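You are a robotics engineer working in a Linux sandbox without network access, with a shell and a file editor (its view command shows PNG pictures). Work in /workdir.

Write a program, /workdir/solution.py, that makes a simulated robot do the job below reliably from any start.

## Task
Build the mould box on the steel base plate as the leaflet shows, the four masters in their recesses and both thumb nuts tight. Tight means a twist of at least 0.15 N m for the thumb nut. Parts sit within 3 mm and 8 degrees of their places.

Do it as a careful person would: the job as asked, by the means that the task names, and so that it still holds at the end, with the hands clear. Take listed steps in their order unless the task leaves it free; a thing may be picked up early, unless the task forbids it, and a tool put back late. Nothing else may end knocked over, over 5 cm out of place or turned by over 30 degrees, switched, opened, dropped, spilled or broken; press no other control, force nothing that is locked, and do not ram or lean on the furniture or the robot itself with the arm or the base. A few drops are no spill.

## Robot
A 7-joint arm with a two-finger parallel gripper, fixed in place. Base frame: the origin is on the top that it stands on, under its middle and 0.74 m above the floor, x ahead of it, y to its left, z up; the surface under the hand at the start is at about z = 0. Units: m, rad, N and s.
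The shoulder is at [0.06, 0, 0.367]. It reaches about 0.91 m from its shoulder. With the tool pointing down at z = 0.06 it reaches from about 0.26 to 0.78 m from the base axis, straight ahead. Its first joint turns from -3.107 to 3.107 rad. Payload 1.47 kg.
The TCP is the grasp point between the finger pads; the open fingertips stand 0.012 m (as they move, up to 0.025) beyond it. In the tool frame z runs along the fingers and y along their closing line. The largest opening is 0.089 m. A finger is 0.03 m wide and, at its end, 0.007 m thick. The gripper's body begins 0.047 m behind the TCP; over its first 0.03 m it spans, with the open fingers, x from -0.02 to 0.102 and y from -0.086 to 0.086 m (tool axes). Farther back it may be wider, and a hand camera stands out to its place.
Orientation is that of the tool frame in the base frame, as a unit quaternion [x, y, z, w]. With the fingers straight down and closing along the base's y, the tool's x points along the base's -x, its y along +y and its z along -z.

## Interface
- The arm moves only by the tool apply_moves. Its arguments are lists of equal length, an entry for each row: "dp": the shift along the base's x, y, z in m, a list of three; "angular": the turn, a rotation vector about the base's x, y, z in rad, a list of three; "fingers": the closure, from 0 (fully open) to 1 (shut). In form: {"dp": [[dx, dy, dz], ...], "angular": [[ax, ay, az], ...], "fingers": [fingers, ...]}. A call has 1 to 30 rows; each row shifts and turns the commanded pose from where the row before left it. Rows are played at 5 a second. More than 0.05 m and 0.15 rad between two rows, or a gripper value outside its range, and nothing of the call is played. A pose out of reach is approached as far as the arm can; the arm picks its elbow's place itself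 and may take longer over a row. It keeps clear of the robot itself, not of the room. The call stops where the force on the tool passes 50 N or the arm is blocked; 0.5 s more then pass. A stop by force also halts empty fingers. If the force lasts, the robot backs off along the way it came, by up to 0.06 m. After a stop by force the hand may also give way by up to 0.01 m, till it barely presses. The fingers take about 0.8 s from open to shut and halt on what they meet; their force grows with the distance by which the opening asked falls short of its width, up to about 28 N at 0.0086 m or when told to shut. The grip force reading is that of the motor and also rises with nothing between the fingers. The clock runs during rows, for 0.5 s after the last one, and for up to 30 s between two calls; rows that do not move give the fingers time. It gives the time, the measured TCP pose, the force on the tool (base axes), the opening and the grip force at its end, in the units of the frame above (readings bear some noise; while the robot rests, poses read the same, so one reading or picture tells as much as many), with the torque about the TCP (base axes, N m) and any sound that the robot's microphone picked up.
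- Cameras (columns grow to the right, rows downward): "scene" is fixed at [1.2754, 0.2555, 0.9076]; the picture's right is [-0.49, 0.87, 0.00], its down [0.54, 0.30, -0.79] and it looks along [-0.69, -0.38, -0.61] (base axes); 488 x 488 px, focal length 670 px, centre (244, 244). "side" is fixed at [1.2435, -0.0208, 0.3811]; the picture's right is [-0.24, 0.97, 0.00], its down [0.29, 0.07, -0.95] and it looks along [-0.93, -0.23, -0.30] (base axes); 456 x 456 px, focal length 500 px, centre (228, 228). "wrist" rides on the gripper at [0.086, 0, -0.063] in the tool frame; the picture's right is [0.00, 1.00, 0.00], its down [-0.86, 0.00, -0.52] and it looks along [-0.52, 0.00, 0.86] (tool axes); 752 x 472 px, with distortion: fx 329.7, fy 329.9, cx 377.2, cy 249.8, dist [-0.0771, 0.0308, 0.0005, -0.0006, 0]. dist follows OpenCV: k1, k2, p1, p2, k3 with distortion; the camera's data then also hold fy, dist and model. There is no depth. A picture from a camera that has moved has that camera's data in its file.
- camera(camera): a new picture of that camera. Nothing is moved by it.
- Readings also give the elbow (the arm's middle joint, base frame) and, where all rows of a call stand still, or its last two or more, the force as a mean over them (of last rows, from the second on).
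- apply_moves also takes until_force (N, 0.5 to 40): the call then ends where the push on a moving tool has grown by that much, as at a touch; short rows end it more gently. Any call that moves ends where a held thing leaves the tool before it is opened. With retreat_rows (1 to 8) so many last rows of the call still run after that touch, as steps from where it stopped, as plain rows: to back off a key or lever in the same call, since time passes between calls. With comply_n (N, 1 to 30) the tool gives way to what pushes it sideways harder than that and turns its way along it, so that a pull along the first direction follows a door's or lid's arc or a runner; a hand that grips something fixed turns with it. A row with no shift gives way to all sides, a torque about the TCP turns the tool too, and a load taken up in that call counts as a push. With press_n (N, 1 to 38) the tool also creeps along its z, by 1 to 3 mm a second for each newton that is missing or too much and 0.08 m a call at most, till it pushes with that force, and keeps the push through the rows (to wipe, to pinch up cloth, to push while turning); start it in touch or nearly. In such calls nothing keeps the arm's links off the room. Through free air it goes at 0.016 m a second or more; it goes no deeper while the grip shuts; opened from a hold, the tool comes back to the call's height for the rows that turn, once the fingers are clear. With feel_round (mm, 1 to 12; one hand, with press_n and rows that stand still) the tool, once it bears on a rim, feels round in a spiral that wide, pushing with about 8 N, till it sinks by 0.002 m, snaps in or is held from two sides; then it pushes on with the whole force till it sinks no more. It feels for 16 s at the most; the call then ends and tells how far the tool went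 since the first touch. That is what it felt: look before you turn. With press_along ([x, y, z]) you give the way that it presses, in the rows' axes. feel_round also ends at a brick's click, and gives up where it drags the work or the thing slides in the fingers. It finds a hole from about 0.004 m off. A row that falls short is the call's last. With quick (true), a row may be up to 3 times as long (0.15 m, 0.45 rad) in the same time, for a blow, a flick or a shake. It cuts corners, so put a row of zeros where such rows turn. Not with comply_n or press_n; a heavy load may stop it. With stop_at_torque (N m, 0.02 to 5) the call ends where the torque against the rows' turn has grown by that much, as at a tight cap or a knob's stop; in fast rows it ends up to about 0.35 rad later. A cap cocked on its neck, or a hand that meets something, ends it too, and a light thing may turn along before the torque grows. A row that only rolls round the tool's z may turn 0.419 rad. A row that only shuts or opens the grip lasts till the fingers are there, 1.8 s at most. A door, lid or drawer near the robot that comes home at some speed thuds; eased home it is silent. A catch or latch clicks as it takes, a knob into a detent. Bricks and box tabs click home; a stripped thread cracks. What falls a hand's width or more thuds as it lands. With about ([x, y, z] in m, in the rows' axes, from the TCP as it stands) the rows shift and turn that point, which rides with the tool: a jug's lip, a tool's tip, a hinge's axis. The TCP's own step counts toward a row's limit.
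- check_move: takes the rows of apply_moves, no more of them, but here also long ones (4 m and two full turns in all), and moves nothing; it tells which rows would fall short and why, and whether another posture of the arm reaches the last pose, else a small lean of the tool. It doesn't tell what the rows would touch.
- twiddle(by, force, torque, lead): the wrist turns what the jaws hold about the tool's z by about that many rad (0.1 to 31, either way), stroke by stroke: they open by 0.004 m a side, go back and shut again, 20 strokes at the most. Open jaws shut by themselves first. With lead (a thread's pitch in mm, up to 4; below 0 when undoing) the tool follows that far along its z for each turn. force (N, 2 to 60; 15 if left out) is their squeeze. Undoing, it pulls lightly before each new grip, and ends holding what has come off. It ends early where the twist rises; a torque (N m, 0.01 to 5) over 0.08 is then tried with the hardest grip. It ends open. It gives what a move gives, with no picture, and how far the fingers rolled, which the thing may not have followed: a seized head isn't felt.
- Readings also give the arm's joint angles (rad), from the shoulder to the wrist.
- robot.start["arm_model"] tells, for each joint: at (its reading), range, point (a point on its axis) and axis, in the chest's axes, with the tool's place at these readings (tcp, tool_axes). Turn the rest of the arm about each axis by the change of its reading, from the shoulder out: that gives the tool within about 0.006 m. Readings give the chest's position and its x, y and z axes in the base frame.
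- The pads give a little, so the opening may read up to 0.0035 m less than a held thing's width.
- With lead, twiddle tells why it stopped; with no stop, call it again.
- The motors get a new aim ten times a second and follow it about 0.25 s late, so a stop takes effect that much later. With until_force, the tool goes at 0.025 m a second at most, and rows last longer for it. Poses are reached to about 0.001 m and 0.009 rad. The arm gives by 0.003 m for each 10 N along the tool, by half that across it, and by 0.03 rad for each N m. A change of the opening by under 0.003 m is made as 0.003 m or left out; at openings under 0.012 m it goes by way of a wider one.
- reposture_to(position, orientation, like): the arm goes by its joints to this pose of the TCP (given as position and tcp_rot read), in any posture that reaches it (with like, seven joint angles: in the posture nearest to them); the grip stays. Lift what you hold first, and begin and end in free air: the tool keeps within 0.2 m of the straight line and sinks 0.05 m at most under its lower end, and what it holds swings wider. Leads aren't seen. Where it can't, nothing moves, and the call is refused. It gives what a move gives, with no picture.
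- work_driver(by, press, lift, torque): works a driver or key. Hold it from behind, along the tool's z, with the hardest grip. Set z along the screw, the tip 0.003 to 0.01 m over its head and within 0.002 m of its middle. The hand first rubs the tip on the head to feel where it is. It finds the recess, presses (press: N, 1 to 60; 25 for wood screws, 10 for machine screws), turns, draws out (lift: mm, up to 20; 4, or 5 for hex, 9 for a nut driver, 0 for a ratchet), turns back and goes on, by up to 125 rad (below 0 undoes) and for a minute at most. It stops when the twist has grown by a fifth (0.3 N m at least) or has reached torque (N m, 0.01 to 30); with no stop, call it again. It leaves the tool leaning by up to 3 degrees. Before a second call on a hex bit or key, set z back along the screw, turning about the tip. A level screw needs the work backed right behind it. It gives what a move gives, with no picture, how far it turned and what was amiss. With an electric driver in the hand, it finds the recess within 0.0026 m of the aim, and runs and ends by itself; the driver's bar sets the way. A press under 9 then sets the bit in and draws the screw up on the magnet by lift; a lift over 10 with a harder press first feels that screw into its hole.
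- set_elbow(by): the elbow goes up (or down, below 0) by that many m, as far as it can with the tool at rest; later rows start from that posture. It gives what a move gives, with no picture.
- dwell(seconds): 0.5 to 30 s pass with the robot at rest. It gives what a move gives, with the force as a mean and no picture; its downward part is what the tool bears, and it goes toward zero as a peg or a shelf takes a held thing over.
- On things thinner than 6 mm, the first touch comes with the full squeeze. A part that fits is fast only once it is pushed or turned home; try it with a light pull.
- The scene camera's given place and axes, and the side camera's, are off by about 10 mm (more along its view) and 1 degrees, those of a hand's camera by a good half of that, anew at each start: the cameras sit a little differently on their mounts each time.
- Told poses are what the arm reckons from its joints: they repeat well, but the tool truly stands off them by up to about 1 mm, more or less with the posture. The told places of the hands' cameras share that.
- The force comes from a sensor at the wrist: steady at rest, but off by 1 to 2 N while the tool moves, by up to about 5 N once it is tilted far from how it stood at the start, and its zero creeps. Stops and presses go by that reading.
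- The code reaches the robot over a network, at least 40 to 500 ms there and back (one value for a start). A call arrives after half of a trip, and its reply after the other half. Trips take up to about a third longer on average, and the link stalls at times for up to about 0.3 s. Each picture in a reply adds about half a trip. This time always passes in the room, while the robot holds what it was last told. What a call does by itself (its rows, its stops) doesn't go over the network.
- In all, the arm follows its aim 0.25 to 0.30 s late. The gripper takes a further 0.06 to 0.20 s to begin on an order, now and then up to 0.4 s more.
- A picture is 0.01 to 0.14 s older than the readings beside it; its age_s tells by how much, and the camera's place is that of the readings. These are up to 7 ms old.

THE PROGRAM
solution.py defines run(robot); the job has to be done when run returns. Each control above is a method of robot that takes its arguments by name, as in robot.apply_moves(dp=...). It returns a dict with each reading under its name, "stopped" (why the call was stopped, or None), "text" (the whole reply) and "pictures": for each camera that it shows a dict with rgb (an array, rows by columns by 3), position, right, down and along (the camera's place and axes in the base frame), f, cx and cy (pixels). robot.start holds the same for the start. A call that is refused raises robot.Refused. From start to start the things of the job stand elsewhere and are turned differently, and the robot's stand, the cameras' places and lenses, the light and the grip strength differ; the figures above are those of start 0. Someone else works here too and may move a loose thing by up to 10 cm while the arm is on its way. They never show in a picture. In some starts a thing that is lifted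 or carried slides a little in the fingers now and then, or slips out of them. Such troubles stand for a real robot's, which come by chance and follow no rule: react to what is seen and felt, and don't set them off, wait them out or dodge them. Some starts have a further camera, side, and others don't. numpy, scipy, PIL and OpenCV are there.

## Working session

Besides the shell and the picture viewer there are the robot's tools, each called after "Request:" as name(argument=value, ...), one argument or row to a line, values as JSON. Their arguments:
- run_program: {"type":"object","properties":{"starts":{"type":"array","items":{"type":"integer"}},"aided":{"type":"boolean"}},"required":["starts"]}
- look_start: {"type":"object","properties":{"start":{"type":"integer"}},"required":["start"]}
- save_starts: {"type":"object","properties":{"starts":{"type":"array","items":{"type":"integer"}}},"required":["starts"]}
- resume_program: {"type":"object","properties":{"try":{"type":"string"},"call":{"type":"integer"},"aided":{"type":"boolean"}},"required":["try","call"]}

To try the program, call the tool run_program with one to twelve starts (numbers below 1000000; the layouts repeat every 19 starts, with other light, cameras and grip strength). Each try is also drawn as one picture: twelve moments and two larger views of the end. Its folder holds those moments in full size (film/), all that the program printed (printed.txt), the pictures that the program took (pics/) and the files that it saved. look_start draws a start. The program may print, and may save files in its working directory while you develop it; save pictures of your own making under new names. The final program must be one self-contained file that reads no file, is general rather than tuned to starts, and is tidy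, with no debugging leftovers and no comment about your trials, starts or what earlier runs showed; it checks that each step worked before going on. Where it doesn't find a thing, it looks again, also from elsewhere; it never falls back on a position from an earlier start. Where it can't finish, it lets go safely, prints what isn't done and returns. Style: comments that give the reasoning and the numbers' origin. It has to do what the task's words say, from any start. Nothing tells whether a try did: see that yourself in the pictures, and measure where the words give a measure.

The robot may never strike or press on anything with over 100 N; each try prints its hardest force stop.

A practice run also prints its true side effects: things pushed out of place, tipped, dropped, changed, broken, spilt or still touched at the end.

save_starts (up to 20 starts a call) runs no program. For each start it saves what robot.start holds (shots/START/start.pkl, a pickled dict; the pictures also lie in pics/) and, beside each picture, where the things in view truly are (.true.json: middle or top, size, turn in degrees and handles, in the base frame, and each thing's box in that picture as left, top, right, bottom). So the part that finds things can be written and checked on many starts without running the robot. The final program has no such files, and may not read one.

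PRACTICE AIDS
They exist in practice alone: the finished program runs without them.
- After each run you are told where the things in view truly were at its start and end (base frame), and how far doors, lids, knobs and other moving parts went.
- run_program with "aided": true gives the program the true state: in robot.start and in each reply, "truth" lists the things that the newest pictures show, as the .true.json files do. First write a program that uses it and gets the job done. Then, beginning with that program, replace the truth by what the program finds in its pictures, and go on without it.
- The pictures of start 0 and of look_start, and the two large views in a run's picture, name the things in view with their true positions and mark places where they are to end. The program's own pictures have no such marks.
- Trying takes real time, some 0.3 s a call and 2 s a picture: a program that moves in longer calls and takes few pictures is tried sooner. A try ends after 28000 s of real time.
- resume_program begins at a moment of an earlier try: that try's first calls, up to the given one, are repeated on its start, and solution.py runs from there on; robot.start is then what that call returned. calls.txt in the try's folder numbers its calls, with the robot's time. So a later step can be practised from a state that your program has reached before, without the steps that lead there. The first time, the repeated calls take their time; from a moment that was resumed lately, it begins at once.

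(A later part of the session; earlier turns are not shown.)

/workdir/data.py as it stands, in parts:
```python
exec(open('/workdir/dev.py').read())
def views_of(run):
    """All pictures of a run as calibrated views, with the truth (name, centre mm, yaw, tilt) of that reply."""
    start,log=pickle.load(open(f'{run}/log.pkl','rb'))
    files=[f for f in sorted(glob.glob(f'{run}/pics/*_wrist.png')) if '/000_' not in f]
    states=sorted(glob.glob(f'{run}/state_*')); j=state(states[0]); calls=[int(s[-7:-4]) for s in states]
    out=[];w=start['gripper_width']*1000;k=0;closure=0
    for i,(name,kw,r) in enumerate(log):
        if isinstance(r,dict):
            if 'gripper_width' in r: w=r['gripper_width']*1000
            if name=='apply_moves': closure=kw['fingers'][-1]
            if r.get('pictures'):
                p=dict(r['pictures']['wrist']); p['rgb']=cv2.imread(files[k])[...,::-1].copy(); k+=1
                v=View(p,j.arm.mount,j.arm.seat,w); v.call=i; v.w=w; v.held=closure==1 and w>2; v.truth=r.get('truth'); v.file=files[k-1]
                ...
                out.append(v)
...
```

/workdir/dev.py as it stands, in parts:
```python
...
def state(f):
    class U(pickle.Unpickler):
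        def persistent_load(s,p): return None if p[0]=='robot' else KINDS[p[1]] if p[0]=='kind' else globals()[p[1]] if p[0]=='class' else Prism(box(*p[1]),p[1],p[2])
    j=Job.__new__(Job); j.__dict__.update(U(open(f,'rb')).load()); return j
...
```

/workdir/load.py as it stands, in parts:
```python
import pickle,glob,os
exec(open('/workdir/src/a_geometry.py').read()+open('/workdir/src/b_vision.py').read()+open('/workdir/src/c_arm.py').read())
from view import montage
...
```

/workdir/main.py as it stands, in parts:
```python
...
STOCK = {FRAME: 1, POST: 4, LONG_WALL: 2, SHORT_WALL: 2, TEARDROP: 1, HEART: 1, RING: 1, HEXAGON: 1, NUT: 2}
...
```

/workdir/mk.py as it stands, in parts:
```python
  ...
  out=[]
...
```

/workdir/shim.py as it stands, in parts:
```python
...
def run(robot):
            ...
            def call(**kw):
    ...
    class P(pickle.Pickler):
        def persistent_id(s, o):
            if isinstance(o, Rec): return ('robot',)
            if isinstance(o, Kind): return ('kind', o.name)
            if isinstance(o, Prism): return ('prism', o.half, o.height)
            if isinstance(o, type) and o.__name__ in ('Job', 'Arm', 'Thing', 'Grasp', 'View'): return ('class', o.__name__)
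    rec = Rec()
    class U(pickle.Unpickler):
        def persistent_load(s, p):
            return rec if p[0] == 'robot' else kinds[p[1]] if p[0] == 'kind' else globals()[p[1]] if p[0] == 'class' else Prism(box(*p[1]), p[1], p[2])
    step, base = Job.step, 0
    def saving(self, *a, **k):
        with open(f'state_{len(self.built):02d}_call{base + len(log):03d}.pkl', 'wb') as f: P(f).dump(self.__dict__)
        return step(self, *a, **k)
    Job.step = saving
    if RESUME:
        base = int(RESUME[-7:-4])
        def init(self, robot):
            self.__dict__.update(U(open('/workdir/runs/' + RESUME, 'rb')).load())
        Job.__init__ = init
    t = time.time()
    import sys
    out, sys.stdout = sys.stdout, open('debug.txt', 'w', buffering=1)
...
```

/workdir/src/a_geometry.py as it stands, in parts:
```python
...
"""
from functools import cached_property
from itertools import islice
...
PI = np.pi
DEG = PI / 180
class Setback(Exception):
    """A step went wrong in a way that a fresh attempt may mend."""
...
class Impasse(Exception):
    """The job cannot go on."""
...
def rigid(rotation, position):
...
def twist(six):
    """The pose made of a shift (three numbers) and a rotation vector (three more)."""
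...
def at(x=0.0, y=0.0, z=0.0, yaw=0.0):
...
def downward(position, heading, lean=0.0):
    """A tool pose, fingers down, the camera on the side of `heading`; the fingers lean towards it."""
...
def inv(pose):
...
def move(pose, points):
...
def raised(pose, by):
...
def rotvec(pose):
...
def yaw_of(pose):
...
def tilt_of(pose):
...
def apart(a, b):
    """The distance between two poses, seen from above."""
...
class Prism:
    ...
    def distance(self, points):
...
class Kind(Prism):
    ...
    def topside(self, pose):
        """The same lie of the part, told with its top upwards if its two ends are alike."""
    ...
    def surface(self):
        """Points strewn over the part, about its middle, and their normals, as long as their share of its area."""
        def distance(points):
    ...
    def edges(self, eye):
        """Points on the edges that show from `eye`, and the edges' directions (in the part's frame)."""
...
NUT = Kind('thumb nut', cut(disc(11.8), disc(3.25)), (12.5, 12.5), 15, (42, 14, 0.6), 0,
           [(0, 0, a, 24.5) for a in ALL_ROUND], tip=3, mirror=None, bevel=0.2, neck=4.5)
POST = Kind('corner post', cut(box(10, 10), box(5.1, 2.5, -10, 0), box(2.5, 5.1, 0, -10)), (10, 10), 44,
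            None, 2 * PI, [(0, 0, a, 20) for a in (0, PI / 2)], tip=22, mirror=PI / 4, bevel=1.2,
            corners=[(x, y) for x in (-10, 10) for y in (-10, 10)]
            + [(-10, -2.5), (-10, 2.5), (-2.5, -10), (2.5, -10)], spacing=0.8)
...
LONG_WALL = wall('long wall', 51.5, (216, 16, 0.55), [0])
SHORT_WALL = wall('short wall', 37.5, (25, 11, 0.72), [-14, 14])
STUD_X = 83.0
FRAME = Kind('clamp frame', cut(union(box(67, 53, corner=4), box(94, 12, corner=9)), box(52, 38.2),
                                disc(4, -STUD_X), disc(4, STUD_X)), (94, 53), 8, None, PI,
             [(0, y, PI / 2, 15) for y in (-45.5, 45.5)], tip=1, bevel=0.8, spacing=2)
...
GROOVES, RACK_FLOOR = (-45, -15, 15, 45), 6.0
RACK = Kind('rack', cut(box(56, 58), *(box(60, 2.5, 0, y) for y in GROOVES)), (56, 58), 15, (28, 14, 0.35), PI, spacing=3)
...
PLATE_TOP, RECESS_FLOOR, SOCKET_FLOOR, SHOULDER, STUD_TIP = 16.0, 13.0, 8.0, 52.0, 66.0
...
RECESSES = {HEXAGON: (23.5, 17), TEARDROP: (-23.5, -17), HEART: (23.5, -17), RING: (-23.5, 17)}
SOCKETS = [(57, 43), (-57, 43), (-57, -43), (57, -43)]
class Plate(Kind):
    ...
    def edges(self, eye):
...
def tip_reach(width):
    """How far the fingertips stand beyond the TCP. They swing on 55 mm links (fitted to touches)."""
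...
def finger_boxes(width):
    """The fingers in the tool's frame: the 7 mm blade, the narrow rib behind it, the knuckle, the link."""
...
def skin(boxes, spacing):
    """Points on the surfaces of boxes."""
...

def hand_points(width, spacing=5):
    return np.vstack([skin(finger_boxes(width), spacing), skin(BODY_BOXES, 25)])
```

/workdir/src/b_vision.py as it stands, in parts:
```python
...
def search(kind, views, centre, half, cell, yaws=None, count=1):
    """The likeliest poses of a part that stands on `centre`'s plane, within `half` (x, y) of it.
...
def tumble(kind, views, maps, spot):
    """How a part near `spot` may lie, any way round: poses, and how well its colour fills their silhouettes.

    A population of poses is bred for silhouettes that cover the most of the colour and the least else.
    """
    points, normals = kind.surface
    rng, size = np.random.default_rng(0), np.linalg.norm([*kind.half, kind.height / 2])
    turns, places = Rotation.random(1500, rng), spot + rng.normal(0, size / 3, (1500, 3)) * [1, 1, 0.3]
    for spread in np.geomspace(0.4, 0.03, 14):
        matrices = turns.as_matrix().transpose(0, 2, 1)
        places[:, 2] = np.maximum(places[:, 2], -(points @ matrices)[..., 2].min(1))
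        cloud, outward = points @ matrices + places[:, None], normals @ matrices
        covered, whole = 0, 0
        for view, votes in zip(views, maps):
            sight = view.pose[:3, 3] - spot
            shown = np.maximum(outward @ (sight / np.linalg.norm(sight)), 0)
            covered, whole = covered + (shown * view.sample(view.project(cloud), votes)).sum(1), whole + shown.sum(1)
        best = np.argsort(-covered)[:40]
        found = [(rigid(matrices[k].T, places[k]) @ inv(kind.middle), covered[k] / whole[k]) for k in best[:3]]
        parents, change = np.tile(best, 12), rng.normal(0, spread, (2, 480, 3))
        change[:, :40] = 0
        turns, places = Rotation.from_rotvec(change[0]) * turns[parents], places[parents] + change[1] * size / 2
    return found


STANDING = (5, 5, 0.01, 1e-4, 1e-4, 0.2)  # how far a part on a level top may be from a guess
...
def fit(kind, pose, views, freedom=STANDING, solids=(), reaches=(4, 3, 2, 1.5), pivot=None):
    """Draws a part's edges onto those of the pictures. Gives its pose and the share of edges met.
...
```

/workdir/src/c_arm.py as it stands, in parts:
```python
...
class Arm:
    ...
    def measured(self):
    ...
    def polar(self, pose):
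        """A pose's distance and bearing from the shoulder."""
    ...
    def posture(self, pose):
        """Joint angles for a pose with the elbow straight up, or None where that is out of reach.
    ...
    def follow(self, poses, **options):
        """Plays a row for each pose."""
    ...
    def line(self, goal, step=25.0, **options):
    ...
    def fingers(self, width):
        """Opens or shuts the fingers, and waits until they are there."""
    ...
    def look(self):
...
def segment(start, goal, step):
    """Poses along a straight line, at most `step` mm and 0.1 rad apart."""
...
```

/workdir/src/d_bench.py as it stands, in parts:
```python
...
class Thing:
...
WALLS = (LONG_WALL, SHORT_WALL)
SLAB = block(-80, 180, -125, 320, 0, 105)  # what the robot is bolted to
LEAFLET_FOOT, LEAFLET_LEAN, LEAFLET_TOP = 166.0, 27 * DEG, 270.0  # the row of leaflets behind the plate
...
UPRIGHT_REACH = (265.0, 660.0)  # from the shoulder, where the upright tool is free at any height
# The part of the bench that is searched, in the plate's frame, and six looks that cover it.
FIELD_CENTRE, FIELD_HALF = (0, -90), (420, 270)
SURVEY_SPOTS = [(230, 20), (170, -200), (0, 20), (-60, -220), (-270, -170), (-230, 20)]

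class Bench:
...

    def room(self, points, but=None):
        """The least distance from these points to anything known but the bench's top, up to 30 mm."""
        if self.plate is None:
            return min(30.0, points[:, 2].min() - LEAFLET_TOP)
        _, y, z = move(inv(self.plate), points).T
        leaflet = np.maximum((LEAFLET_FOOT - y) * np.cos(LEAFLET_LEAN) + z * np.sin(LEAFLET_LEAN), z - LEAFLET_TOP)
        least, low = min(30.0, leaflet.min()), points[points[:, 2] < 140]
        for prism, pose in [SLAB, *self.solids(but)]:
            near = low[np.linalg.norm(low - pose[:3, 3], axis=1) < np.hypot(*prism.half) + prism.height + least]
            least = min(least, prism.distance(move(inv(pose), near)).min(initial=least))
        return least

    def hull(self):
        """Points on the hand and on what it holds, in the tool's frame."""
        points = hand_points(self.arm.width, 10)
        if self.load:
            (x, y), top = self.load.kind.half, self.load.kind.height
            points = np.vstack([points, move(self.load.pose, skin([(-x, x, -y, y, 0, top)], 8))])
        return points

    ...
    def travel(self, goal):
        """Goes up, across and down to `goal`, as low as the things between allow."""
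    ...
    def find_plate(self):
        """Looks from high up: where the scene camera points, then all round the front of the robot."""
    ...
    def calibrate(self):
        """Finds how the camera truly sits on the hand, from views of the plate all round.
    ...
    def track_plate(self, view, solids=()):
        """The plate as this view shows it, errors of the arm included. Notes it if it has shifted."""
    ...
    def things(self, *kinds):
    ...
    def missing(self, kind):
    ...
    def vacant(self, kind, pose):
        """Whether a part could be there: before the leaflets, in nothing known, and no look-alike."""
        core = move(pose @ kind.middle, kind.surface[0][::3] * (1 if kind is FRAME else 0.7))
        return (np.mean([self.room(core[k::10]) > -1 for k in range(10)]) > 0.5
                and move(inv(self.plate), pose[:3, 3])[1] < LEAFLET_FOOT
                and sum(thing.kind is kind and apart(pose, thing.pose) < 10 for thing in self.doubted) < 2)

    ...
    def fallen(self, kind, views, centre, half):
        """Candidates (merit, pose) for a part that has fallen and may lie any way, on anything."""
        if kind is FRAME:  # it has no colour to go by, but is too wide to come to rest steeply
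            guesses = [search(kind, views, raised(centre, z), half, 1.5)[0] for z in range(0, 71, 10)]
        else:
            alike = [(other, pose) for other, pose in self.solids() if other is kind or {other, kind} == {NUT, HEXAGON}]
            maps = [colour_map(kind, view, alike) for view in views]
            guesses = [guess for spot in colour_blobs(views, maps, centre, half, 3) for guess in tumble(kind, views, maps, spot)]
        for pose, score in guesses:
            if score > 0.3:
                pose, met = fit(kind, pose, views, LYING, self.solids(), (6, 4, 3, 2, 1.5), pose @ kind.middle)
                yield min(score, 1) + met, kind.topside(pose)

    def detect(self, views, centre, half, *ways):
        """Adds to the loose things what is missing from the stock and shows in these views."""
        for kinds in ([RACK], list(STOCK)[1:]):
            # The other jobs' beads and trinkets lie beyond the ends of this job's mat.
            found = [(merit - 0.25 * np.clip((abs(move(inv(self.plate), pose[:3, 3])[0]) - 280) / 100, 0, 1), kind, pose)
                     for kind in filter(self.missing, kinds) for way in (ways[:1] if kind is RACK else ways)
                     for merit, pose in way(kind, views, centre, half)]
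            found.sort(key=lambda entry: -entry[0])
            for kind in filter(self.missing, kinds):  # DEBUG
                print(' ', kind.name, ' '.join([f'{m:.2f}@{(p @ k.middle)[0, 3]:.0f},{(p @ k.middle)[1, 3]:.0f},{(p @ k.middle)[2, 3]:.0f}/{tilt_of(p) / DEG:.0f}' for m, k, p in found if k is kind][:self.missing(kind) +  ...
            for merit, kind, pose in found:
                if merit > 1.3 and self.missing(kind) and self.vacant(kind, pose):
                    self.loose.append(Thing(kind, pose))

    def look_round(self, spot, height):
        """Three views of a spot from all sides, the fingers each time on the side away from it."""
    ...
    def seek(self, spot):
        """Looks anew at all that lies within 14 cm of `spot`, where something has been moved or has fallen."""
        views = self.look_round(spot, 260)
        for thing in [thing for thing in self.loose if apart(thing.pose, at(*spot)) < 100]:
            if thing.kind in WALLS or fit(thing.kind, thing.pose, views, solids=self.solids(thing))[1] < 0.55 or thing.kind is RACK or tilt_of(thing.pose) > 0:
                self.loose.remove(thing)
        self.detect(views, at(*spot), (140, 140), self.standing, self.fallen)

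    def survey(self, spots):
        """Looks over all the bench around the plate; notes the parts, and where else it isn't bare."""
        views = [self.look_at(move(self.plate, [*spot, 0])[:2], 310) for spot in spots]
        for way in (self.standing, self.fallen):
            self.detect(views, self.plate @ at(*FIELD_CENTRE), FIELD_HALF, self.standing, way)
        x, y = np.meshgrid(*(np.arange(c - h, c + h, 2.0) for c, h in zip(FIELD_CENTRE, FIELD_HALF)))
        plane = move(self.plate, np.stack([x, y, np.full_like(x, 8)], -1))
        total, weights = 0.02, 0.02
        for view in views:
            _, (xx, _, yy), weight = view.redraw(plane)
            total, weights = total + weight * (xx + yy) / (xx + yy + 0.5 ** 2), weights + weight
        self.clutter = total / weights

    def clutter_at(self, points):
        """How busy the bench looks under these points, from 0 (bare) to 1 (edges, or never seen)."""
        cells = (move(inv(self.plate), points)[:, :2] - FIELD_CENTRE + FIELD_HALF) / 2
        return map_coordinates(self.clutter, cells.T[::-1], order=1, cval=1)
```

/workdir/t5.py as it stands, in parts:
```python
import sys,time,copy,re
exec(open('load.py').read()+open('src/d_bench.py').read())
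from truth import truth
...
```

```bash
cd /workdir && python3 - <<'E'
s=open('src/d_bench.py').read()
a=s.index("    def room(self"); b=s.index("    def hull(self")
s=s[:a]+'''    def distances(self, points, but=None):
        """How far each point is from anything known but the bench's top, up to 30 mm."""
        if self.plate is None:
            return np.minimum(30, points[:, 2] - LEAFLET_TOP)
        _, y, z = move(inv(self.plate), points).T
        leaflet = np.maximum((LEAFLET_FOOT - y) * np.cos(LEAFLET_LEAN) + z * np.sin(LEAFLET_LEAN), z - LEAFLET_TOP)
        least = np.minimum(30, leaflet)
        for prism, pose in [SLAB, *self.solids(but)]:
            near = (z < 140) & (np.linalg.norm(points - pose[:3, 3], axis=1) < np.hypot(*prism.half) + prism.height + 30)
            if near.any():
                least[near] = np.minimum(least[near], prism.distance(move(inv(pose), points[near])))
        return least

    def room(self, points, but=None):
        return self.distances(points, but).min()

'''+s[b:]
a=s.index("        core = move(pose @ kind.middle"); b=s.index("                and move(inv(self.plate), pose[:3, 3])[1] < LEAFLET_FOOT")
s=s[:a]+'''        points, normals = kind.surface
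        core = points - 1.5 * normals / (np.linalg.norm(normals, axis=1, keepdims=True) + 1e-9)
        return (np.mean(self.distances(move(pose @ kind.middle, core)) < 0) < 0.3
'''+s[b:]
a=s.index("        for thing in [thing for thing in self.loose if apart(thing.pose, at(*spot)) < 100]:"); b=s.index("        self.detect(views, at(*spot), (140, 140), self.standing, self.fallen)")
s=s[:a]+'''        self.loose = [thing for thing in self.loose if apart(thing.pose, at(*spot)) > 90]
'''+s[b:]
s=s.replace('''        for way in (self.standing, self.fallen):
            self.detect(views, self.plate @ at(*FIELD_CENTRE), FIELD_HALF, self.standing, way)
''','''        for way in (self.standing, self.fallen):
            self.detect(views, self.plate @ at(*FIELD_CENTRE), FIELD_HALF, way)
''')
s=s.replace('''for kind in filter(self.missing, kinds) for way in (ways[:1] if kind is RACK else ways)''','''for kind in filter(self.missing, kinds) for way in ways''')
s=s.replace('''        if kind is FRAME:  # it has no''','''        if kind is RACK:
            return
        if kind is FRAME:  # it has no''')
open('src/d_bench.py','w').write(s)
E
cat > src/e_job.py <<'E'


# ----------------------------------------------------------------------------------------- grasps

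class Grasp:
    """A way to hold a part: the tool's pose in the part's frame, and the fingers' openings.

    The fingers close along the y of `grip` and come down its z, leaning towards its x. Its origin
    ends up `depth` behind the fingertips, and `side` off their middle towards their lower corner.
    """

    def __init__(self, grip, width, lean=0.0, side=0.0, depth=0.0):
        self.width, self.opening, self.release = width, max(width + 10, 14), max(width + 4, 12.5)
        self.tool = grip @ downward([0, 0, 0], 0, lean) @ at(side * np.sign(lean), 0, depth - tip_reach(width))


def upright_grasps(kind):
    return [Grasp(at(x, y, kind.tip, closing + turn), width)
            for x, y, closing, width in kind.grips for turn in (-PI / 2, PI / 2)]


def holds(kind):
    """All pairs of faces by which a part can be lifted: a point between them, their normal, their distance."""
    grips = kind.grips
    if kind is FRAME:  # anywhere on a long bar, or across an ear
        grips = [(x, y, PI / 2, 15) for x in (-28, 0, 28) for y in (-45.5, 45.5)] + [(x, 0, 0, 42) for x in (-73, 73)]
    found = [((x, y, z), (np.cos(closing), np.sin(closing), 0), width) for x, y, closing, width in grips
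             for z in {POST: (12, 32), NUT: (10,)}.get(kind, (kind.tip + 4,))]
    if kind in WALLS or kind in RECESSES:  # by top and underside
        found += [((x, 0, kind.height / 2), (0, 0, 1), kind.height) for x in ((0, -15, 15) if kind in WALLS else (0,))]
    return found


# The hand's far side meets the bench at a lean of 57 degrees, its camera at -34, its flank at a roll of 52.
LEANS = np.array([0, 10, -10, 20, -20, 26, -26, 32, -32, 38, 44, 50, 55]) * DEG
PAD_SPOTS = [(0, 8), (8, 4), (0, 4), (4, 2.5), (11, 2.5), (0, 1.2)]  # (side, depth), the firmest first
RELEASES = [downward([0, 0, 0], 0, lean) for lean in np.arange(-36, 57, 4) * DEG]
RELEASES += [twist([0, 0, 0, roll * DEG, 0, 0]) @ downward([0, 0, 0], 0) for roll in (-46, -30, -15, 15, 30, 46)]


def leaning_grasps(thing):
    """Grasps of a part in any lie, as lists of the same grasp from deep to shallow, with their slant."""
    up = thing.pose[2, :3]
    for point, normal, width in holds(thing.kind):
        slope = np.arcsin(min(1, abs(up @ normal)))
        if slope < (50 if width < 5 else 25) * DEG:
            for y in (np.array(normal), -np.array(normal)):
                x = np.cross(y, up) / np.cos(slope)
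                grip = rigid(np.column_stack([x, y, np.cross(x, y)]), point)
                for lean in LEANS:
                    yield slope + abs(lean), [Grasp(grip, width, lean, *spot) for spot in PAD_SPOTS]


def best_release(kind, held, width):
    """How to tilt the hand to put down a part that is `held` so: (how bad that is, the tool's pose).

    The part should come out upright, and low enough not to drop. What leans less than 25 degrees
    settles upright; a master on its edge falls flat from 45. A wall held by its edges is laid flat.
    """
    hand, part, options = hand_points(width + 4, 16), move(held @ kind.middle, kind.surface[0]), []
    for tool in RELEASES:
        pose = kind.topside(tool @ held)
        tilt = np.arccos(min(1, abs(pose[2, 1]))) if lies_flat(kind, held) else tilt_of(pose)
        low_hand, low_part = (move(tool, points)[:, 2].min() for points in (hand, part))
        drop = max(0, low_part - low_hand + 0.5)
        options.append((tilt / DEG / (4 if kind is POST else 8) + (drop / 2.5) ** 2 + 0.5 * (1 + tool[2, 2]),
                        raised(tool, drop - low_part)))
    return min(options, key=lambda option: option[0])


def lies_flat(kind, held):
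    """Whether this is a wall held by its long edges."""
    return kind in WALLS and abs(held[1, 2]) > 0.7


def away(tool, by):
    """A tool pose drawn back as steeply as the pads allow."""
    up = np.array([0, 0, 1]) - tool[2, 1] * tool[:3, 1]
    return at(*by * up / np.linalg.norm(up)) @ tool


# -------------------------------------------------------------------------------------------- job

# The leaflet's steps: what goes where, in the plate's frame. The first two masters lie diagonally, so
# that the fingers have room between them; each post turns its slots to its neighbours.
STEPS = [Thing(kind, at(*xy, RECESS_FLOOR)) for kind, xy in RECESSES.items()]
STEPS += [Thing(POST, at(*xy, SOCKET_FLOOR, k * PI / 2)) for k, xy in enumerate(SOCKETS)]
STEPS += [Thing(SHORT_WALL, at(x, 0, PLATE_TOP, PI / 2)) for x in (-57, 57)]
STEPS += [Thing(LONG_WALL, at(0, y, PLATE_TOP)) for y in (-43, 43)]
STEPS += [Thing(FRAME, at(z=SHOULDER))]
STEPS += [Thing(NUT, at(x, 0, SHOULDER + FRAME.height)) for x in (-STUD_X, STUD_X)]


def mouth(kind):
    """The height at which a part's underside first meets what it goes into."""
    return STUD_TIP if kind in (FRAME, NUT) else SHOULDER if kind in WALLS else PLATE_TOP


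def turns(kind):
    """The turns about its axis that leave a part as it is."""
    return [at(yaw=yaw) for yaw in np.arange(0, 2 * PI - 0.01, kind.period or 15 * DEG)]


# Guesses at how a part may have slid between the pads: shifts and turns in the tool's frame.
SMALL_SLIDES = [(0, 0, z, 0, 0, 0) for z in (0, 2.5, 5, 7.5)]
LARGE_SLIDES = [(x, 0, z, 0, turn * DEG, 0) for x in (-4, 0, 4) for z in (-3, 1, 5, 9) for turn in (-7, 0, 7)]
# Where to try, one after the other, when a part catches on a rim: (along, across, turn in degrees).
TAPS = [(0, 0, 0), (0, 0, 0), (0, 1, 0), (0, -1, 0), (1.2, 0, 0), (-1.2, 0, 0), (0, 0, 1.2), (0, 0, -1.2),
        (1.2, 1.2, 0), (-1.2, -1.2, 0), (1.2, -1.2, 0), (-1.2, 1.2, 0), (2.5, 0, 0), (-2.5, 0, 0), (0, 2, 0), (0, -2, 0)]
AWKWARD = 9.0  # the cost of a plan with under a millimetre of room, or with grasps that have failed
OVERHANG, SCOOP = 13.0, 40 * DEG  # a flat wall juts out so far, short of half its width, and is raised so steeply


class Job(Bench):
    """The work itself."""

    def __init__(self, robot):
        super().__init__(robot)
        self.grasp = None  # of the held thing
        self.failed = []  # tool poses where the fingers got nothing
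        self.stale = None  # a spot where things may no longer be as they are known

    # Choosing a grasp.

    def cost(self, tool, opening, but=None):
        """How awkward a tool pose is: little room, a wrist near its end; infinite if it can't be had."""
        points = move(tool, hand_points(opening))
        room = self.room(points, but) if points[:, 2].min() > 0 else 0
        joints = self.arm.posture(tool) if room > 0.3 else None
        if joints is None or self.arm.posture(raised(tool, 70)) is None:
            return np.inf
        return 4 / min(room, 12) + 0.1 * joints[6] ** 2 + 3 * self.clutter_at(points[points[:, 2] < 30])

    def pick_cost(self, thing, grasp):
        tool = thing.pose @ grasp.tool
        spent = sum(np.allclose(tool, other, atol=3) and np.allclose(tool[:3, :3], other[:3, :3], atol=0.4)
                    for other in self.failed)
        return self.cost(tool, grasp.opening, thing) + 2 * spent

    def placing(self, kind, held, release, goal, but=None):
        """The best of the like ways to set a part that is `held` so at `goal`: (cost, the goal so turned)."""
        options = [(self.cost(raised(self.plate @ goal @ turn @ inv(held), 2), release, but), goal @ turn)
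                   for turn in turns(kind)[::1 if kind.period else 2]]
        return min(options, key=lambda option: option[0])

    def plan(self, thing, goal):
        """The best upright grasp that both takes a thing and sets it at `goal`: (cost, grasp)."""
        best, costs = (np.inf, None), {}
        for grasp in upright_grasps(thing.kind) if tilt_of(thing.pose) < 50 * DEG else ():
            picking = self.pick_cost(thing, grasp)
            if picking < best[0]:
                key = 0 if len(turns(thing.kind)) > 2 else len(costs)
                if key not in costs:
                    costs[key] = self.placing(thing.kind, inv(grasp.tool), grasp.release, goal, thing)[0]
                best = min(best, (picking + costs[key], grasp), key=lambda plan: plan[0])
        return best

    def awkward_grasp(self, thing):
        """A grasp for a thing that can't go straight to its place, by which it can be put down better."""
        options = []
        for slant, grasps in leaning_grasps(thing):
            for shallow, grasp in enumerate(grasps):
                if move(thing.pose @ grasp.tool, hand_points(grasp.opening, 16))[:, 2].min() > 0:
                    badness = best_release(thing.kind, inv(grasp.tool), grasp.width)[0]
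                    options.append((badness + 2 * slant + 0.3 * shallow, grasp))
        best = np.inf, None
        for badness, grasp in sorted(options, key=lambda option: option[0]):
            if badness < best[0]:
                best = min(best, (badness + self.pick_cost(thing, grasp), grasp), key=lambda option: option[0])
        print(f'  awkward {best[0]:.1f} of {len(options)}')  # DEBUG
        if best[1] is None:
            raise Setback(f'the {thing.kind.name} cannot be reached')
        return best[1]

    def scoop_plan(self, thing):
        """How to get under the edge of a flat wall that juts out: (cost, the tool's first and last pose, grasp).

        The lower pad goes 10 mm under the edge and raises it, so that the wall comes to lie on the pad.
        """
        kind, best = thing.kind, (np.inf, None, None, None)
        for pose in (thing.pose, thing.pose @ twist([0, 0, kind.height, 0, PI, 0])) if abs(thing.pose[2, 1]) > 0.98 else ():
            up = np.sign(pose[2, 1])
            steep = pose @ twist([0, 0, 0, -up * SCOOP, 0, 0])
            for x, turn in ((x, turn) for x, *_ in kind.grips for turn in (0, PI)):
                grasp = Grasp(at(x, 0, kind.height - 10, turn), 4)
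                grasp.opening = 20
                last = steep @ at(y=up * (grasp.opening / 2 - 2)) @ grasp.tool
                first = at(*(pose - steep)[:3] @ [0, 0, kind.height, 1]) @ raised(last, -1.5)
                best = min(best, (self.cost(first, grasp.opening, thing), first, last, grasp), key=lambda plan: plan[0])
        return best

    def rests(self, kind, held, tool):
        """Where a wall can be put down for another grasp: flat and jutting over the rack, or in a groove."""
        for rack in self.things(RACK):
            for side in range(4):
                edge, reach = rack.pose @ at(yaw=side * PI / 2), RACK.half[side % 2] + OVERHANG - kind.height / 2
                if lies_flat(kind, held):
                    for turn in (-PI / 2, PI / 2):
                        middle = edge @ at(reach, 0, RACK.height + 2, turn)
                        yield middle @ twist([0, 0, 0, np.sign((tool @ held)[2, 1]) * PI / 2, 0, 0]) @ inv(kind.middle) @ inv(held)
                elif side % 2 == 0 and tilt_of(kind.topside(tool @ held)) < 10 * DEG:
                    for y in GROOVES:
                        yield edge @ at(0, y, RACK_FLOOR) @ inv(held)

    def free_spot(self, goal):
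        """The tool's pose for putting the held thing down where it can be taken better."""
        kind, held = self.load.kind, self.load.pose
        _, tool = best_release(kind, held, self.grasp.width)
        body = move(held @ kind.middle, kind.surface[0])

        def onward(tool):
            """The cost of putting it down there and taking it again."""
            cost, thing = self.cost(tool, self.grasp.opening), Thing(kind, kind.topside(tool @ held))
            if cost < np.inf and tilt_of(thing.pose) < 25 * DEG:
                return cost + self.plan(Thing(kind, at(*thing.pose[:3, 3], yaw_of(thing.pose))), goal)[0]
            return cost

        if kind in WALLS:
            options = [(onward(rest) + (self.scoop_plan(Thing(kind, rest @ held))[0] if lies_flat(kind, held) else 0), rest)
                       for rest in self.rests(kind, held, tool) if self.room(move(raised(rest, 1.5), body)) > 0.3]
            cost, rest = min(options, key=lambda option: option[0], default=(np.inf, None))
            print('  rests', np.round([c for c, _ in options], 1))  # DEBUG
            if cost < np.inf:
                return rest
        centred = at(*-(tool @ held @ kind.middle)[:2, 3]) @ tool
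        spots = [move(self.plate, [x, y, 0]) for x in range(-260, 261, 15) for y in range(-270, 121, 15)]
        tools = [at(*spot, self.arm.polar(at(*spot))[1] + wrist) @ centred for spot in spots
                 for wrist in np.arange(-2.4, 2.5, 0.6) if 330 < self.arm.polar(at(*spot))[0] < 620]
        (x, y), top = np.array(kind.half) + 12, kind.height + 12
        halo = move(held, skin([(-x, x, -y, y, -12, top)], 8))
        # 10 cm of way weigh as much as one edge across the spot.
        tools.sort(key=lambda tool: apart(tool, self.arm.pose) / 1000 + self.clutter_at(move(tool, halo)))
        free = (tool for tool in tools if self.room(move(tool, body)) > 20 and self.cost(tool, self.grasp.opening) < 2)
        for tool in islice(free, 40):
            if onward(tool) < AWKWARD:
                return tool
        raise Setback(f'there is no room to put the {kind.name} down')

    # Taking a part.

    def confirm(self, thing, view):
        """Measures a loose thing in a close view. False if it isn't there."""
        kind, guesses, freedom = thing.kind, [thing.pose], np.array(STANDING)
        centre = (thing.pose @ kind.middle)[:3, 3]
        if kind in WALLS:  # its far end is behind the fingers, so its place lengthwise is kept
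            freedom[0] = 0.5
        elif tilt_of(thing.pose) == 0:
            yaws = np.arange(-12, 12.1, 3) * DEG if kind.period else [0]
            guesses.append(search(kind, [view], thing.pose, (12, 12), 0.5 if max(kind.half) < 20 else 1.0, yaws)[0][0])
        fits = [fit(kind, guess, [view], freedom, self.solids(thing), pivot=at(*centre, yaw_of(guess))) for guess in guesses]
        pose, met = fits[int(fits[-1][1] > fits[0][1] + 0.05)]
        print(f'  near: met {met:.2f} moved {move(inv(thing.pose), pose[:3, 3]).round(1)} {rotvec(pose @ inv(thing.pose))[2] / DEG:.1f}')  # DEBUG
        if met > 0.4:
            thing.pose = pose if kind.period else at(*(pose @ kind.middle)[:3, 3] - centre) @ thing.pose
        return met > 0.4

    def approach(self, thing, tool, opening, rise):
        """Goes to over `tool` and looks once more, as the thing may have been moved. Gives the tool, updated."""
        kind, own = thing.kind, inv(thing.pose) @ tool
        self.arm.fingers(opening)
        for _ in range(3):
            before = thing.pose
            # From straight above, a wall would show nothing but its top.
            self.travel(away(before @ own, rise) @ at(y=20 * (kind in WALLS and tilt_of(before) < 0.2)))
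            if not self.confirm(thing, self.arm.look()):
                self.doubted.append(thing)
                raise Setback(f'the {kind.name} is not where it was seen')
            if apart(before, thing.pose) < 5 and abs(rotvec(thing.pose @ inv(before))[2]) < 0.1:
                break
            if self.cost(thing.pose @ own, opening, thing) == np.inf:
                raise Setback(f'the {kind.name} needs another grasp')
        return thing.pose @ own

    def grip(self, thing, grasp, stop):
        """Shuts the fingers on a thing unless the hand met something, and checks what they hold."""
        arm, tool = self.arm, self.arm.pose
        if not stop:
            arm.fingers(0)
        print(f'  grip {arm.width:.1f} of {grasp.width} stop {stop} err {(arm.measured() - tool)[:3, 3].round(1)} F {arm.reading["force"]}')  # DEBUG
        if stop or not max(2, grasp.width - 4) < arm.width < grasp.width + 2.5:
            self.failed.append(thing.pose @ grasp.tool)
            arm.fingers(grasp.opening)
            arm.line(away(arm.pose, 45), 8)
            raise Setback(f'the fingers did not get the {thing.kind.name}')
        self.loose.remove(thing)
        self.load, self.grasp, arm.holding = Thing(thing.kind, inv(grasp.tool)), grasp, True

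    def take(self, thing, grasp):
        arm, kind = self.arm, thing.kind
        top = move(thing.pose @ kind.middle, kind.surface[0])[:, 2].max()
        tips = move(thing.pose @ grasp.tool, skin(finger_boxes(grasp.opening)[:2], 16))[:, 2].min()
        rise = top - tips + 22
        tool = self.approach(thing, thing.pose @ grasp.tool, grasp.opening, rise)
        stop = (arm.follow(segment(arm.pose, away(tool, rise - 14), 6) + [away(tool, rise - 14)])
                or arm.line(away(tool, 2.5 * lies_flat(kind, inv(grasp.tool))), 5, until_force=6))
        if lies_flat(kind, inv(grasp.tool)) and not stop:
            # It is only 4 mm thick, so the fingertips feel for what it lies on.
            arm.line(raised(tool, -4), 0.6, until_force=3.5)
            print(f'  ground {(arm.measured() - tool)[2, 3]:.1f}')  # DEBUG
            arm.line(raised(arm.pose, 0.5))
        self.grip(thing, grasp, stop)
        arm.line(away(arm.pose, 20), 5)

    def scoop(self, thing, first, last, grasp):
        """Takes a flat wall by its faces, from where it juts out."""
        arm, lift = self.arm, inv(first) @ last
        first = self.approach(thing, first, grasp.opening, 45)
        stop = (arm.line(away(first, 20), 5) or arm.line(first, 2, until_force=5)
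                or arm.line(first @ lift, 2, until_force=8))
        self.grip(thing, grasp, stop)
        arm.line(raised(arm.pose, 20), 5)

    # Setting it down.

    def gauge(self, view):
        """Measures how the held part sits in the fingers; it may have slid down since it was taken."""
        kind, solids, pivot = self.load.kind, self.solids(), view.tool @ at(z=20)
        guess, fits = inv(pivot) @ view.tool @ self.load.pose, []
        for slides, freedom, doubt in ((SMALL_SLIDES, (1, 0.4, 0.25, 0.001, 0.002, 0.02), 0.07),
                                       (LARGE_SLIDES, (2, 0.4, 2, 0.004, 0.04, 0.03), 0.2)):
            for slide in slides:
                pose, met = fit(kind, pivot @ twist(slide) @ guess, [view], freedom, solids, (5, 3, 2, 1.5), pivot)
                fits.append((met - doubt * any(slide), pose))
            met, held = max(fits, key=lambda found: found[0])
            if met > 0.55:
                break
        d = inv(view.tool) @ held @ inv(self.load.pose)  # DEBUG
        print(f'  held {met:.2f} {(inv(view.tool) @ held - self.load.pose)[:3, 3].round(1)} {(rotvec(d) / DEG).round(1)}', end='')  # DEBUG
        self.load.pose = inv(view.tool) @ held

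    def aim(self, goal):
        """The tool's pose that has the held part at `goal`.

        The part and the plate are measured in one picture, so that the errors of both cancel.
        """
        view = self.arm.look()
        self.gauge(view)
        part = view.tool @ self.load.pose
        place = self.track_plate(view, [(self.load.kind, part)]) @ goal
        if not self.load.kind.period:
            place = at(*place[:3, 3], yaw_of(part))
        return place @ inv(self.load.pose)

    def lower(self, tool, depth):
        """One try at going down to `tool` through a mouth `depth` higher. Gives how far it stops short."""
        arm, over = self.arm, raised(tool, depth + 3.5)
        arm.follow(segment(arm.pose, raised(arm.pose, max(0, (over - arm.pose)[2, 3])), 3) + segment(over, over, 1) * 0
                   + [] ) if (over - arm.pose)[2, 3] > 1 else None
        arm.follow(segment(arm.pose, over, 3) + [over])
        # The arm stands up to 1 mm off its aim, and keeps over half of that on the way down.
        tool = at(*0.6 * (over - arm.measured())[:2, 3]) @ tool
        # It stops 0.3 s late: at 3 mm a second the push stays under 8 N, and nothing turns in the fingers.
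        if not arm.line(raised(tool, max(depth - 5, -4)), 0.6, until_force=3.5):
            arm.line(raised(tool, -4), 1.5, until_force=5)
        short = (arm.measured() - tool)[2, 3]
        print(f'  lower short {short:.1f} err {(arm.measured() - tool)[:2, 3].round(1)} F {arm.reading["force"]} T {arm.reading["wrist_torque"]}')  # DEBUG
        return short

    def insert(self, tool, depth):
        """Brings the held part down to `tool` by touch. False, and the part lifted, if it doesn't go in."""
        arm, kind, part = self.arm, self.load.kind, tool @ self.load.pose
        if kind in WALLS or kind is FRAME:
            # Rubbing about would tip the loose posts over, so these tap for the way in.
            for x, y, turn in TAPS:
                if self.lower(part @ at(x, y, 0, turn * DEG) @ inv(self.load.pose), depth) < depth - 5:
                    return True
        elif self.lower(tool, depth) < 1.1 or kind is NUT:
            return True
        else:
            t0 = arm.reading['time_s']  # DEBUG
            arm.follow([arm.pose] * 2, press_n=8, feel_round=3)
            arm.pose = arm.measured()
            print(f'  feel short {(arm.pose - tool)[2, 3]:.1f} off {(inv(tool) @ arm.pose)[:2, 3].round(1)} t {arm.reading["time_s"] - t0:.1f} F {arm.reading["force"]}')  # DEBUG
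            if (arm.pose - tool)[2, 3] < max(1.7, depth / 2):
                return True
        arm.line(raised(arm.pose, 14), 4)
        return False

    def let_go(self):
        arm, kind = self.arm, self.load.kind
        top = move(arm.pose @ self.load.pose @ kind.middle, kind.surface[0])[:, 2].max()
        tips = move(arm.pose, skin(finger_boxes(self.grasp.release)[:2], 16))[:, 2].min()
        arm.fingers(self.grasp.release)
        self.load = None
        arm.line(away(arm.pose, top - tips + 22), 6)

    def put_down(self, goal):
        """Puts the held thing down for another grasp."""
        arm, kind = self.arm, self.load.kind
        tool = self.free_spot(goal)
        pose = kind.topside(tool @ self.load.pose)
        print(f'  put down at {pose[:3, 3].round()} tilt {tilt_of(pose) / DEG:.0f} tool {np.arccos(-tool[2, 2]) / DEG:.0f}')  # DEBUG
        self.travel(raised(tool, 32))
        if kind in WALLS and tilt_of(pose) < 10 * DEG:
            self.insert(tool, RACK.height - RACK_FLOOR)
        elif not arm.line(raised(tool, 10), 5, until_force=5):
            arm.line(raised(tool, -4), 1, until_force=4)
        print(f'  down {(arm.measured() - tool)[2, 3]:.1f}')  # DEBUG
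        self.let_go()
        self.stale = pose[:2, 3]

    def screw(self):
        arm = self.arm
        for _ in range(0 if QUICK else 4):
            z = arm.measured()[2, 3]
            arm.holding = False
            stop = arm.call('twiddle', by=20, force=15, torque=0.25, lead=1.0)
            print('  twiddle', round(arm.pose[2, 3] - z, 1), arm.reading['fingers rolled'], stop)  # DEBUG
            if stop:
                break

    # Checking.

    def sits(self, thing, views, plate, freedom):
        """Whether a built part shows in its place: within 2.2 mm and 5 degrees, against 3 and 8 asked."""
        kind, place = thing.kind, plate @ thing.pose
        others = [solid for solid in self.solids() if solid[0] is not kind or apart(solid[1], place) > 5]
        pose, met = fit(kind, place, views, freedom, others, pivot=place @ kind.middle)
        off = inv(place @ kind.middle) @ pose @ kind.middle
        print(f'  sits {kind.name} {met:.2f} {off[:3, 3].round(1)} {(rotvec(off) / DEG).round(1)}')  # DEBUG
        return QUICK and kind is NUT or met > 0.5 and np.linalg.norm(off[:3, 3]) < 2.2 and np.linalg.norm(rotvec(off)) < 5 * DEG

    def audit(self):
        """Looks at the build from three sides. What isn't in its place counts as loose again."""
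        views = self.look_round(self.plate[:2, 3], 240)
        plate = self.track_plate(views[1])
        covered = (POST, *WALLS) if self.missing(FRAME) == 0 and not self.things(FRAME) else ()
        wrong = [thing for thing in self.built
                 if thing.kind not in covered and not self.sits(thing, views, plate, (1.5, 1.5, 1, 0.03, 0.03, 0.05))]
        if wrong:
            self.built = [thing for thing in self.built if thing not in wrong]
            raise Setback(f'the {wrong[0].kind.name} does not sit in its place')

    # The steps.

    def locate(self, kind):
        """Makes sure that a loose part of this kind is known."""
        if self.stale is not None:
            spot, self.stale = self.stale, None
            self.seek(spot)
        for spots in SURVEYS:
            if self.things(kind):
                return
            self.survey(spots)
            for thing in self.things(kind)[:1]:
                self.seek((thing.pose @ kind.middle)[:2, 3])
        if not self.things(kind):
            raise Impasse(f'the {kind.name} was not found')

    def pick_up(self, steps):
        """Takes a part for one of these steps, the first that can be had straight; gives that step."""
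        for step in steps:
            self.locate(step.kind)
            cost, grasp, thing = min(((*self.plan(thing, step.pose), thing) for thing in self.things(step.kind)),
                                     key=lambda plan: plan[0])
            print(f'{step.kind.name}: cost {cost:.2f} t {self.arm.reading["time_s"]:.0f}')  # DEBUG
            if cost < AWKWARD:
                return self.take(thing, grasp)
        thing = max(self.things(*(step.kind for step in steps)), key=lambda thing: tilt_of(thing.pose))
        cost, *how = self.scoop_plan(thing) if thing.kind in WALLS else [np.inf]
        return self.scoop(thing, *how) if cost < np.inf else self.take(thing, self.awkward_grasp(thing))

    def fit_in(self, step):
        """Sets the held part into its place, or puts it down if it can't be done from this grasp."""
        kind, held = self.load.kind, self.load.kind.topside(downward([0, 0, 0], 0) @ self.load.pose)
        self.load.pose = inv(downward([0, 0, 0], 0)) @ held
        cost, goal = self.placing(kind, self.load.pose, self.grasp.release, step.pose)
        if tilt_of(held) > 9 * DEG or cost == np.inf:
            return self.put_down(step.pose)
        depth = mouth(kind) - goal[2, 3]
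        self.travel(raised(self.plate @ goal, depth + 12) @ inv(self.load.pose))
        if not any(self.insert(self.aim(goal), depth) for _ in range(2)):
            self.put_down(step.pose)
            self.audit()
            raise Setback(f'the {kind.name} does not go into its place')
        if kind is NUT:
            self.screw()
        self.let_go()
        self.built.append(step)
        view = self.arm.look()
        if not self.sits(step, [view], self.track_plate(view), (1, 1, 0.5, 0.01, 0.01, 0.05)) or len(self.built) in (12, 15):
            self.audit()

    def advance(self):
        """Does what is next: takes a part, sets it into its place, or puts it down for a better grasp."""
        steps = [step for step in STEPS if step not in self.built]
        # The walls go in in any order. A fallen one comes last, as it needs the rack empty.
        steps = [step for step in steps if step.kind in WALLS] if steps[0].kind in WALLS else steps[:1]
        if not self.load:
            if steps[0].kind in WALLS and self.stale is None and self.things(RACK):
                self.stale = self.things(RACK)[0].pose[:2, 3]
            self.pick_up(steps)
        self.fit_in(next(step for step in STEPS if step not in self.built and step.kind is self.load.kind))

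    def prepare(self):
        self.arm.fingers(30)
        self.find_plate()
        self.calibrate()
        self.survey(SURVEYS[0])

    def work(self):
        if self.plate is None:
            self.prepare()
        most, rounds = 0, 0
        while len(self.built) < len(STEPS):
            most, rounds = max(most, len(self.built)), 0 if len(self.built) > most else rounds + 1
            if rounds > 12:
                raise Impasse('the same step keeps failing')
            try:
                self.advance()
            except Setback as setback:
                print(f'Trying again: {setback}.')
                if not self.arm.holding:
                    self.load, self.stale = None, (self.arm.pose @ at(z=20))[:2, 3]
                    self.arm.fingers(30)


def run(robot):
    job = Job(robot)
    try:
        job.work()
        print('Done.')
    except Impasse as impasse:
        print('Not done:', impasse)


QUICK = True
E
python3 - <<'E'
s=open('/workdir/src/e_job.py').read()
s=s.replace('''        arm.follow(segment(arm.pose, raised(arm.pose, max(0, (over - arm.pose)[2, 3])), 3) + segment(over, over, 1) * 0
                   + [] ) if (over - arm.pose)[2, 3] > 1 else None
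        arm.follow(segment(arm.pose, over, 3) + [over])
''','''        clear = raised(arm.pose, max(0, (over - arm.pose)[2, 3]))
        arm.follow(segment(arm.pose, clear, 3) + segment(clear, over, 3) + [over])
''')
open('/workdir/src/e_job.py','w').write(s)
s=open('/workdir/src/d_bench.py').read()
s=s.replace('''SURVEY_SPOTS = [(230, 20), (170, -200), (0, 20), (-60, -220), (-270, -170), (-230, 20)]''','''SURVEYS = [[(230, 20), (170, -200), (0, 20), (-60, -220), (-270, -170), (-230, 20)],
           [(330, 60), (290, -110), (120, 70), (120, -90), (60, -250), (-120, -100), (-120, 70), (-200, -250),
            (-330, -80), (-330, 60)]]''').replace("and six looks that cover it.","and two rounds of looks that cover it.")
s=s.replace('''        """How busy the bench looks under these points, from 0 (bare) to 1 (edges, or never seen)."""''','''        """How busy the bench looks under these points on average, from 0 (bare) to 1 (edges, or never seen)."""''')
s=s.replace("return map_coordinates(self.clutter, cells.T[::-1], order=1, cval=1)","return map_coordinates(self.clutter, cells.T[::-1], order=1, cval=1).sum() / max(len(points), 1)")
open('/workdir/src/d_bench.py','w').write(s)
s=open('/workdir/src/a_geometry.py').read()
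s=s.replace("def hand_points(width, spacing=5):","@lru_cache\ndef hand_points(width, spacing=5):").replace("import cached_property","import cached_property, lru_cache")
open('/workdir/src/a_geometry.py','w').write(s)
s=open('/workdir/shim.py').read()
s=s.replace("step, base = Job.step, 0","step, base = Job.advance, 0").replace("Job.step = saving","Job.advance = saving")
s=s.replace("            if isinstance(o, Kind):","            if isinstance(o, Thing) and o in STEPS: return ('step', STEPS.index(o))\n            if isinstance(o, Kind):")
s=s.replace("return rec if p[0] == 'robot' else","return rec if p[0] == 'robot' else STEPS[p[1]] if p[0] == 'step' else")
open('/workdir/shim.py','w').write(s)
s=open('/workdir/dev.py').read()
s=s.replace("return None if p[0]=='robot' else","return None if p[0]=='robot' else STEPS[p[1]] if p[0]=='step' else")
open('/workdir/dev.py','w').write(s)
E
./build.sh
```

```text
(no output)
```

```bash
cd /workdir && cat > r3.py <<'E'
exec(open('mk.py').read().split("if __name__")[0])
import io,contextlib
for run in sorted(glob.glob('runs/014_*')+glob.glob('runs/012_*'))[int(sys.argv[1])::2]:
    j,V=views_of(run)
    n0=int(sorted(glob.glob(run+'/state_*'))[0][-7:-4])
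    S=[v for v in V if v.call<n0][-6:]
    j.loose=[]; j.load=None; t0=time.time(); buf=io.StringIO()
    with contextlib.redirect_stdout(buf): j.detect(S,j.plate@at(*FIELD_CENTRE),FIELD_HALF,j.standing)
    T=[t for v in S for t in v.truth]
    out=[]
    for th in j.loose:
        if th.kind is RACK: continue
        d=min([(np.linalg.norm(np.array(t['centre'][:2])*1000-th.pose[:2,3])) for t in T if t['name']==th.kind.name] or [999])
        if d>2.5: out.append(f'{th.kind.name} {d:.1f}')
    print(run[9:],[k.name for k in STOCK if j.missing(k)],out,[l.split()[1:] for l in buf.getvalue().split('\n') if 'rack' in l][0][0][:4],[' '.join(x[:4] for x in l.split()[2:]) for l in buf.getvalue().split('\n') if 'wall' in l],f'{time.time()-t0:.0f}s',flush=True)
E
(OMP_NUM_THREADS=1 python3 r3.py 0 > /tmp/o0 2>&1 & OMP_NUM_THREADS=1 python3 r3.py 1 > /tmp/o1 2>&1; wait); cat /tmp/o0 /tmp/o1
```

```text
start0 [] [] 1.68 ['1.33 1.32 1.13', '1.43 1.41 1.01'] 29s
start2 [] [] 1.84 ['1.81 1.71 1.33', '1.67 1.59 1.09'] 27s
start5 [] [] 1.86 ['1.53 1.39 1.13', '1.71 1.54 1.05'] 28s
start7 [] ['short wall 3.7'] 1.84 ['1.58 1.55 1.15', '1.57 1.32 1.27'] 30s
start10 ['short wall'] [] 1.79 ['1.66 1.62 1.11', '1.52 1.42 1.12'] 30s
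start12 ['short wall'] [] 1.57 ['1.59 1.34 0.66', '1.26 1.00 0.96'] 30s
start14 ['short wall'] [] 1.80 ['1.57 1.53 1.26', '1.44 1.20 1.07'] 28s
start16 ['short wall'] [] 1.47 ['1.45 1.40 0.71', '1.11 1.08 1.05'] 27s
start18 [] [] 1.75 ['1.71 1.59 1.31', '1.77 1.74 0.99'] 26s
start9 [] [] 1.94 ['1.86 1.77 1.42', '1.71 1.48 1.24'] 26s
start1 [] [] 1.65 ['1.58 1.37 1.09', '1.47 1.38 1.17'] 29s
start4 [] [] 1.87 ['1.82 1.76 1.38', '1.65 1.44 1.21'] 28s
start6 [] [] 1.81 ['1.81 1.77 1.18', '1.76 1.72 1.24'] 29s
start8 ['corner post'] [] 1.80 ['1.69 1.67 1.26', '1.76 1.74 1.23'] 30s
start11 [] ['teardrop master 2.5'] 1.78 ['1.51 1.46 1.20', '1.65 1.58 1.12'] 31s
start13 [] ['ring master 2.6'] 1.81 ['1.69 1.64 1.22', '1.75 1.71 1.21'] 30s
start15 [] ['short wall 4.1'] 1.83 ['1.87 1.74 1.25', '1.65 1.64 1.18'] 28s
start17 ['short wall'] [] 1.64 ['1.58 1.37 0.88', '1.28 1.26 1.16'] 26s
start5 [] [] 1.84 ['1.51 1.43 1.20', '1.75 1.50 1.11'] 26s
```

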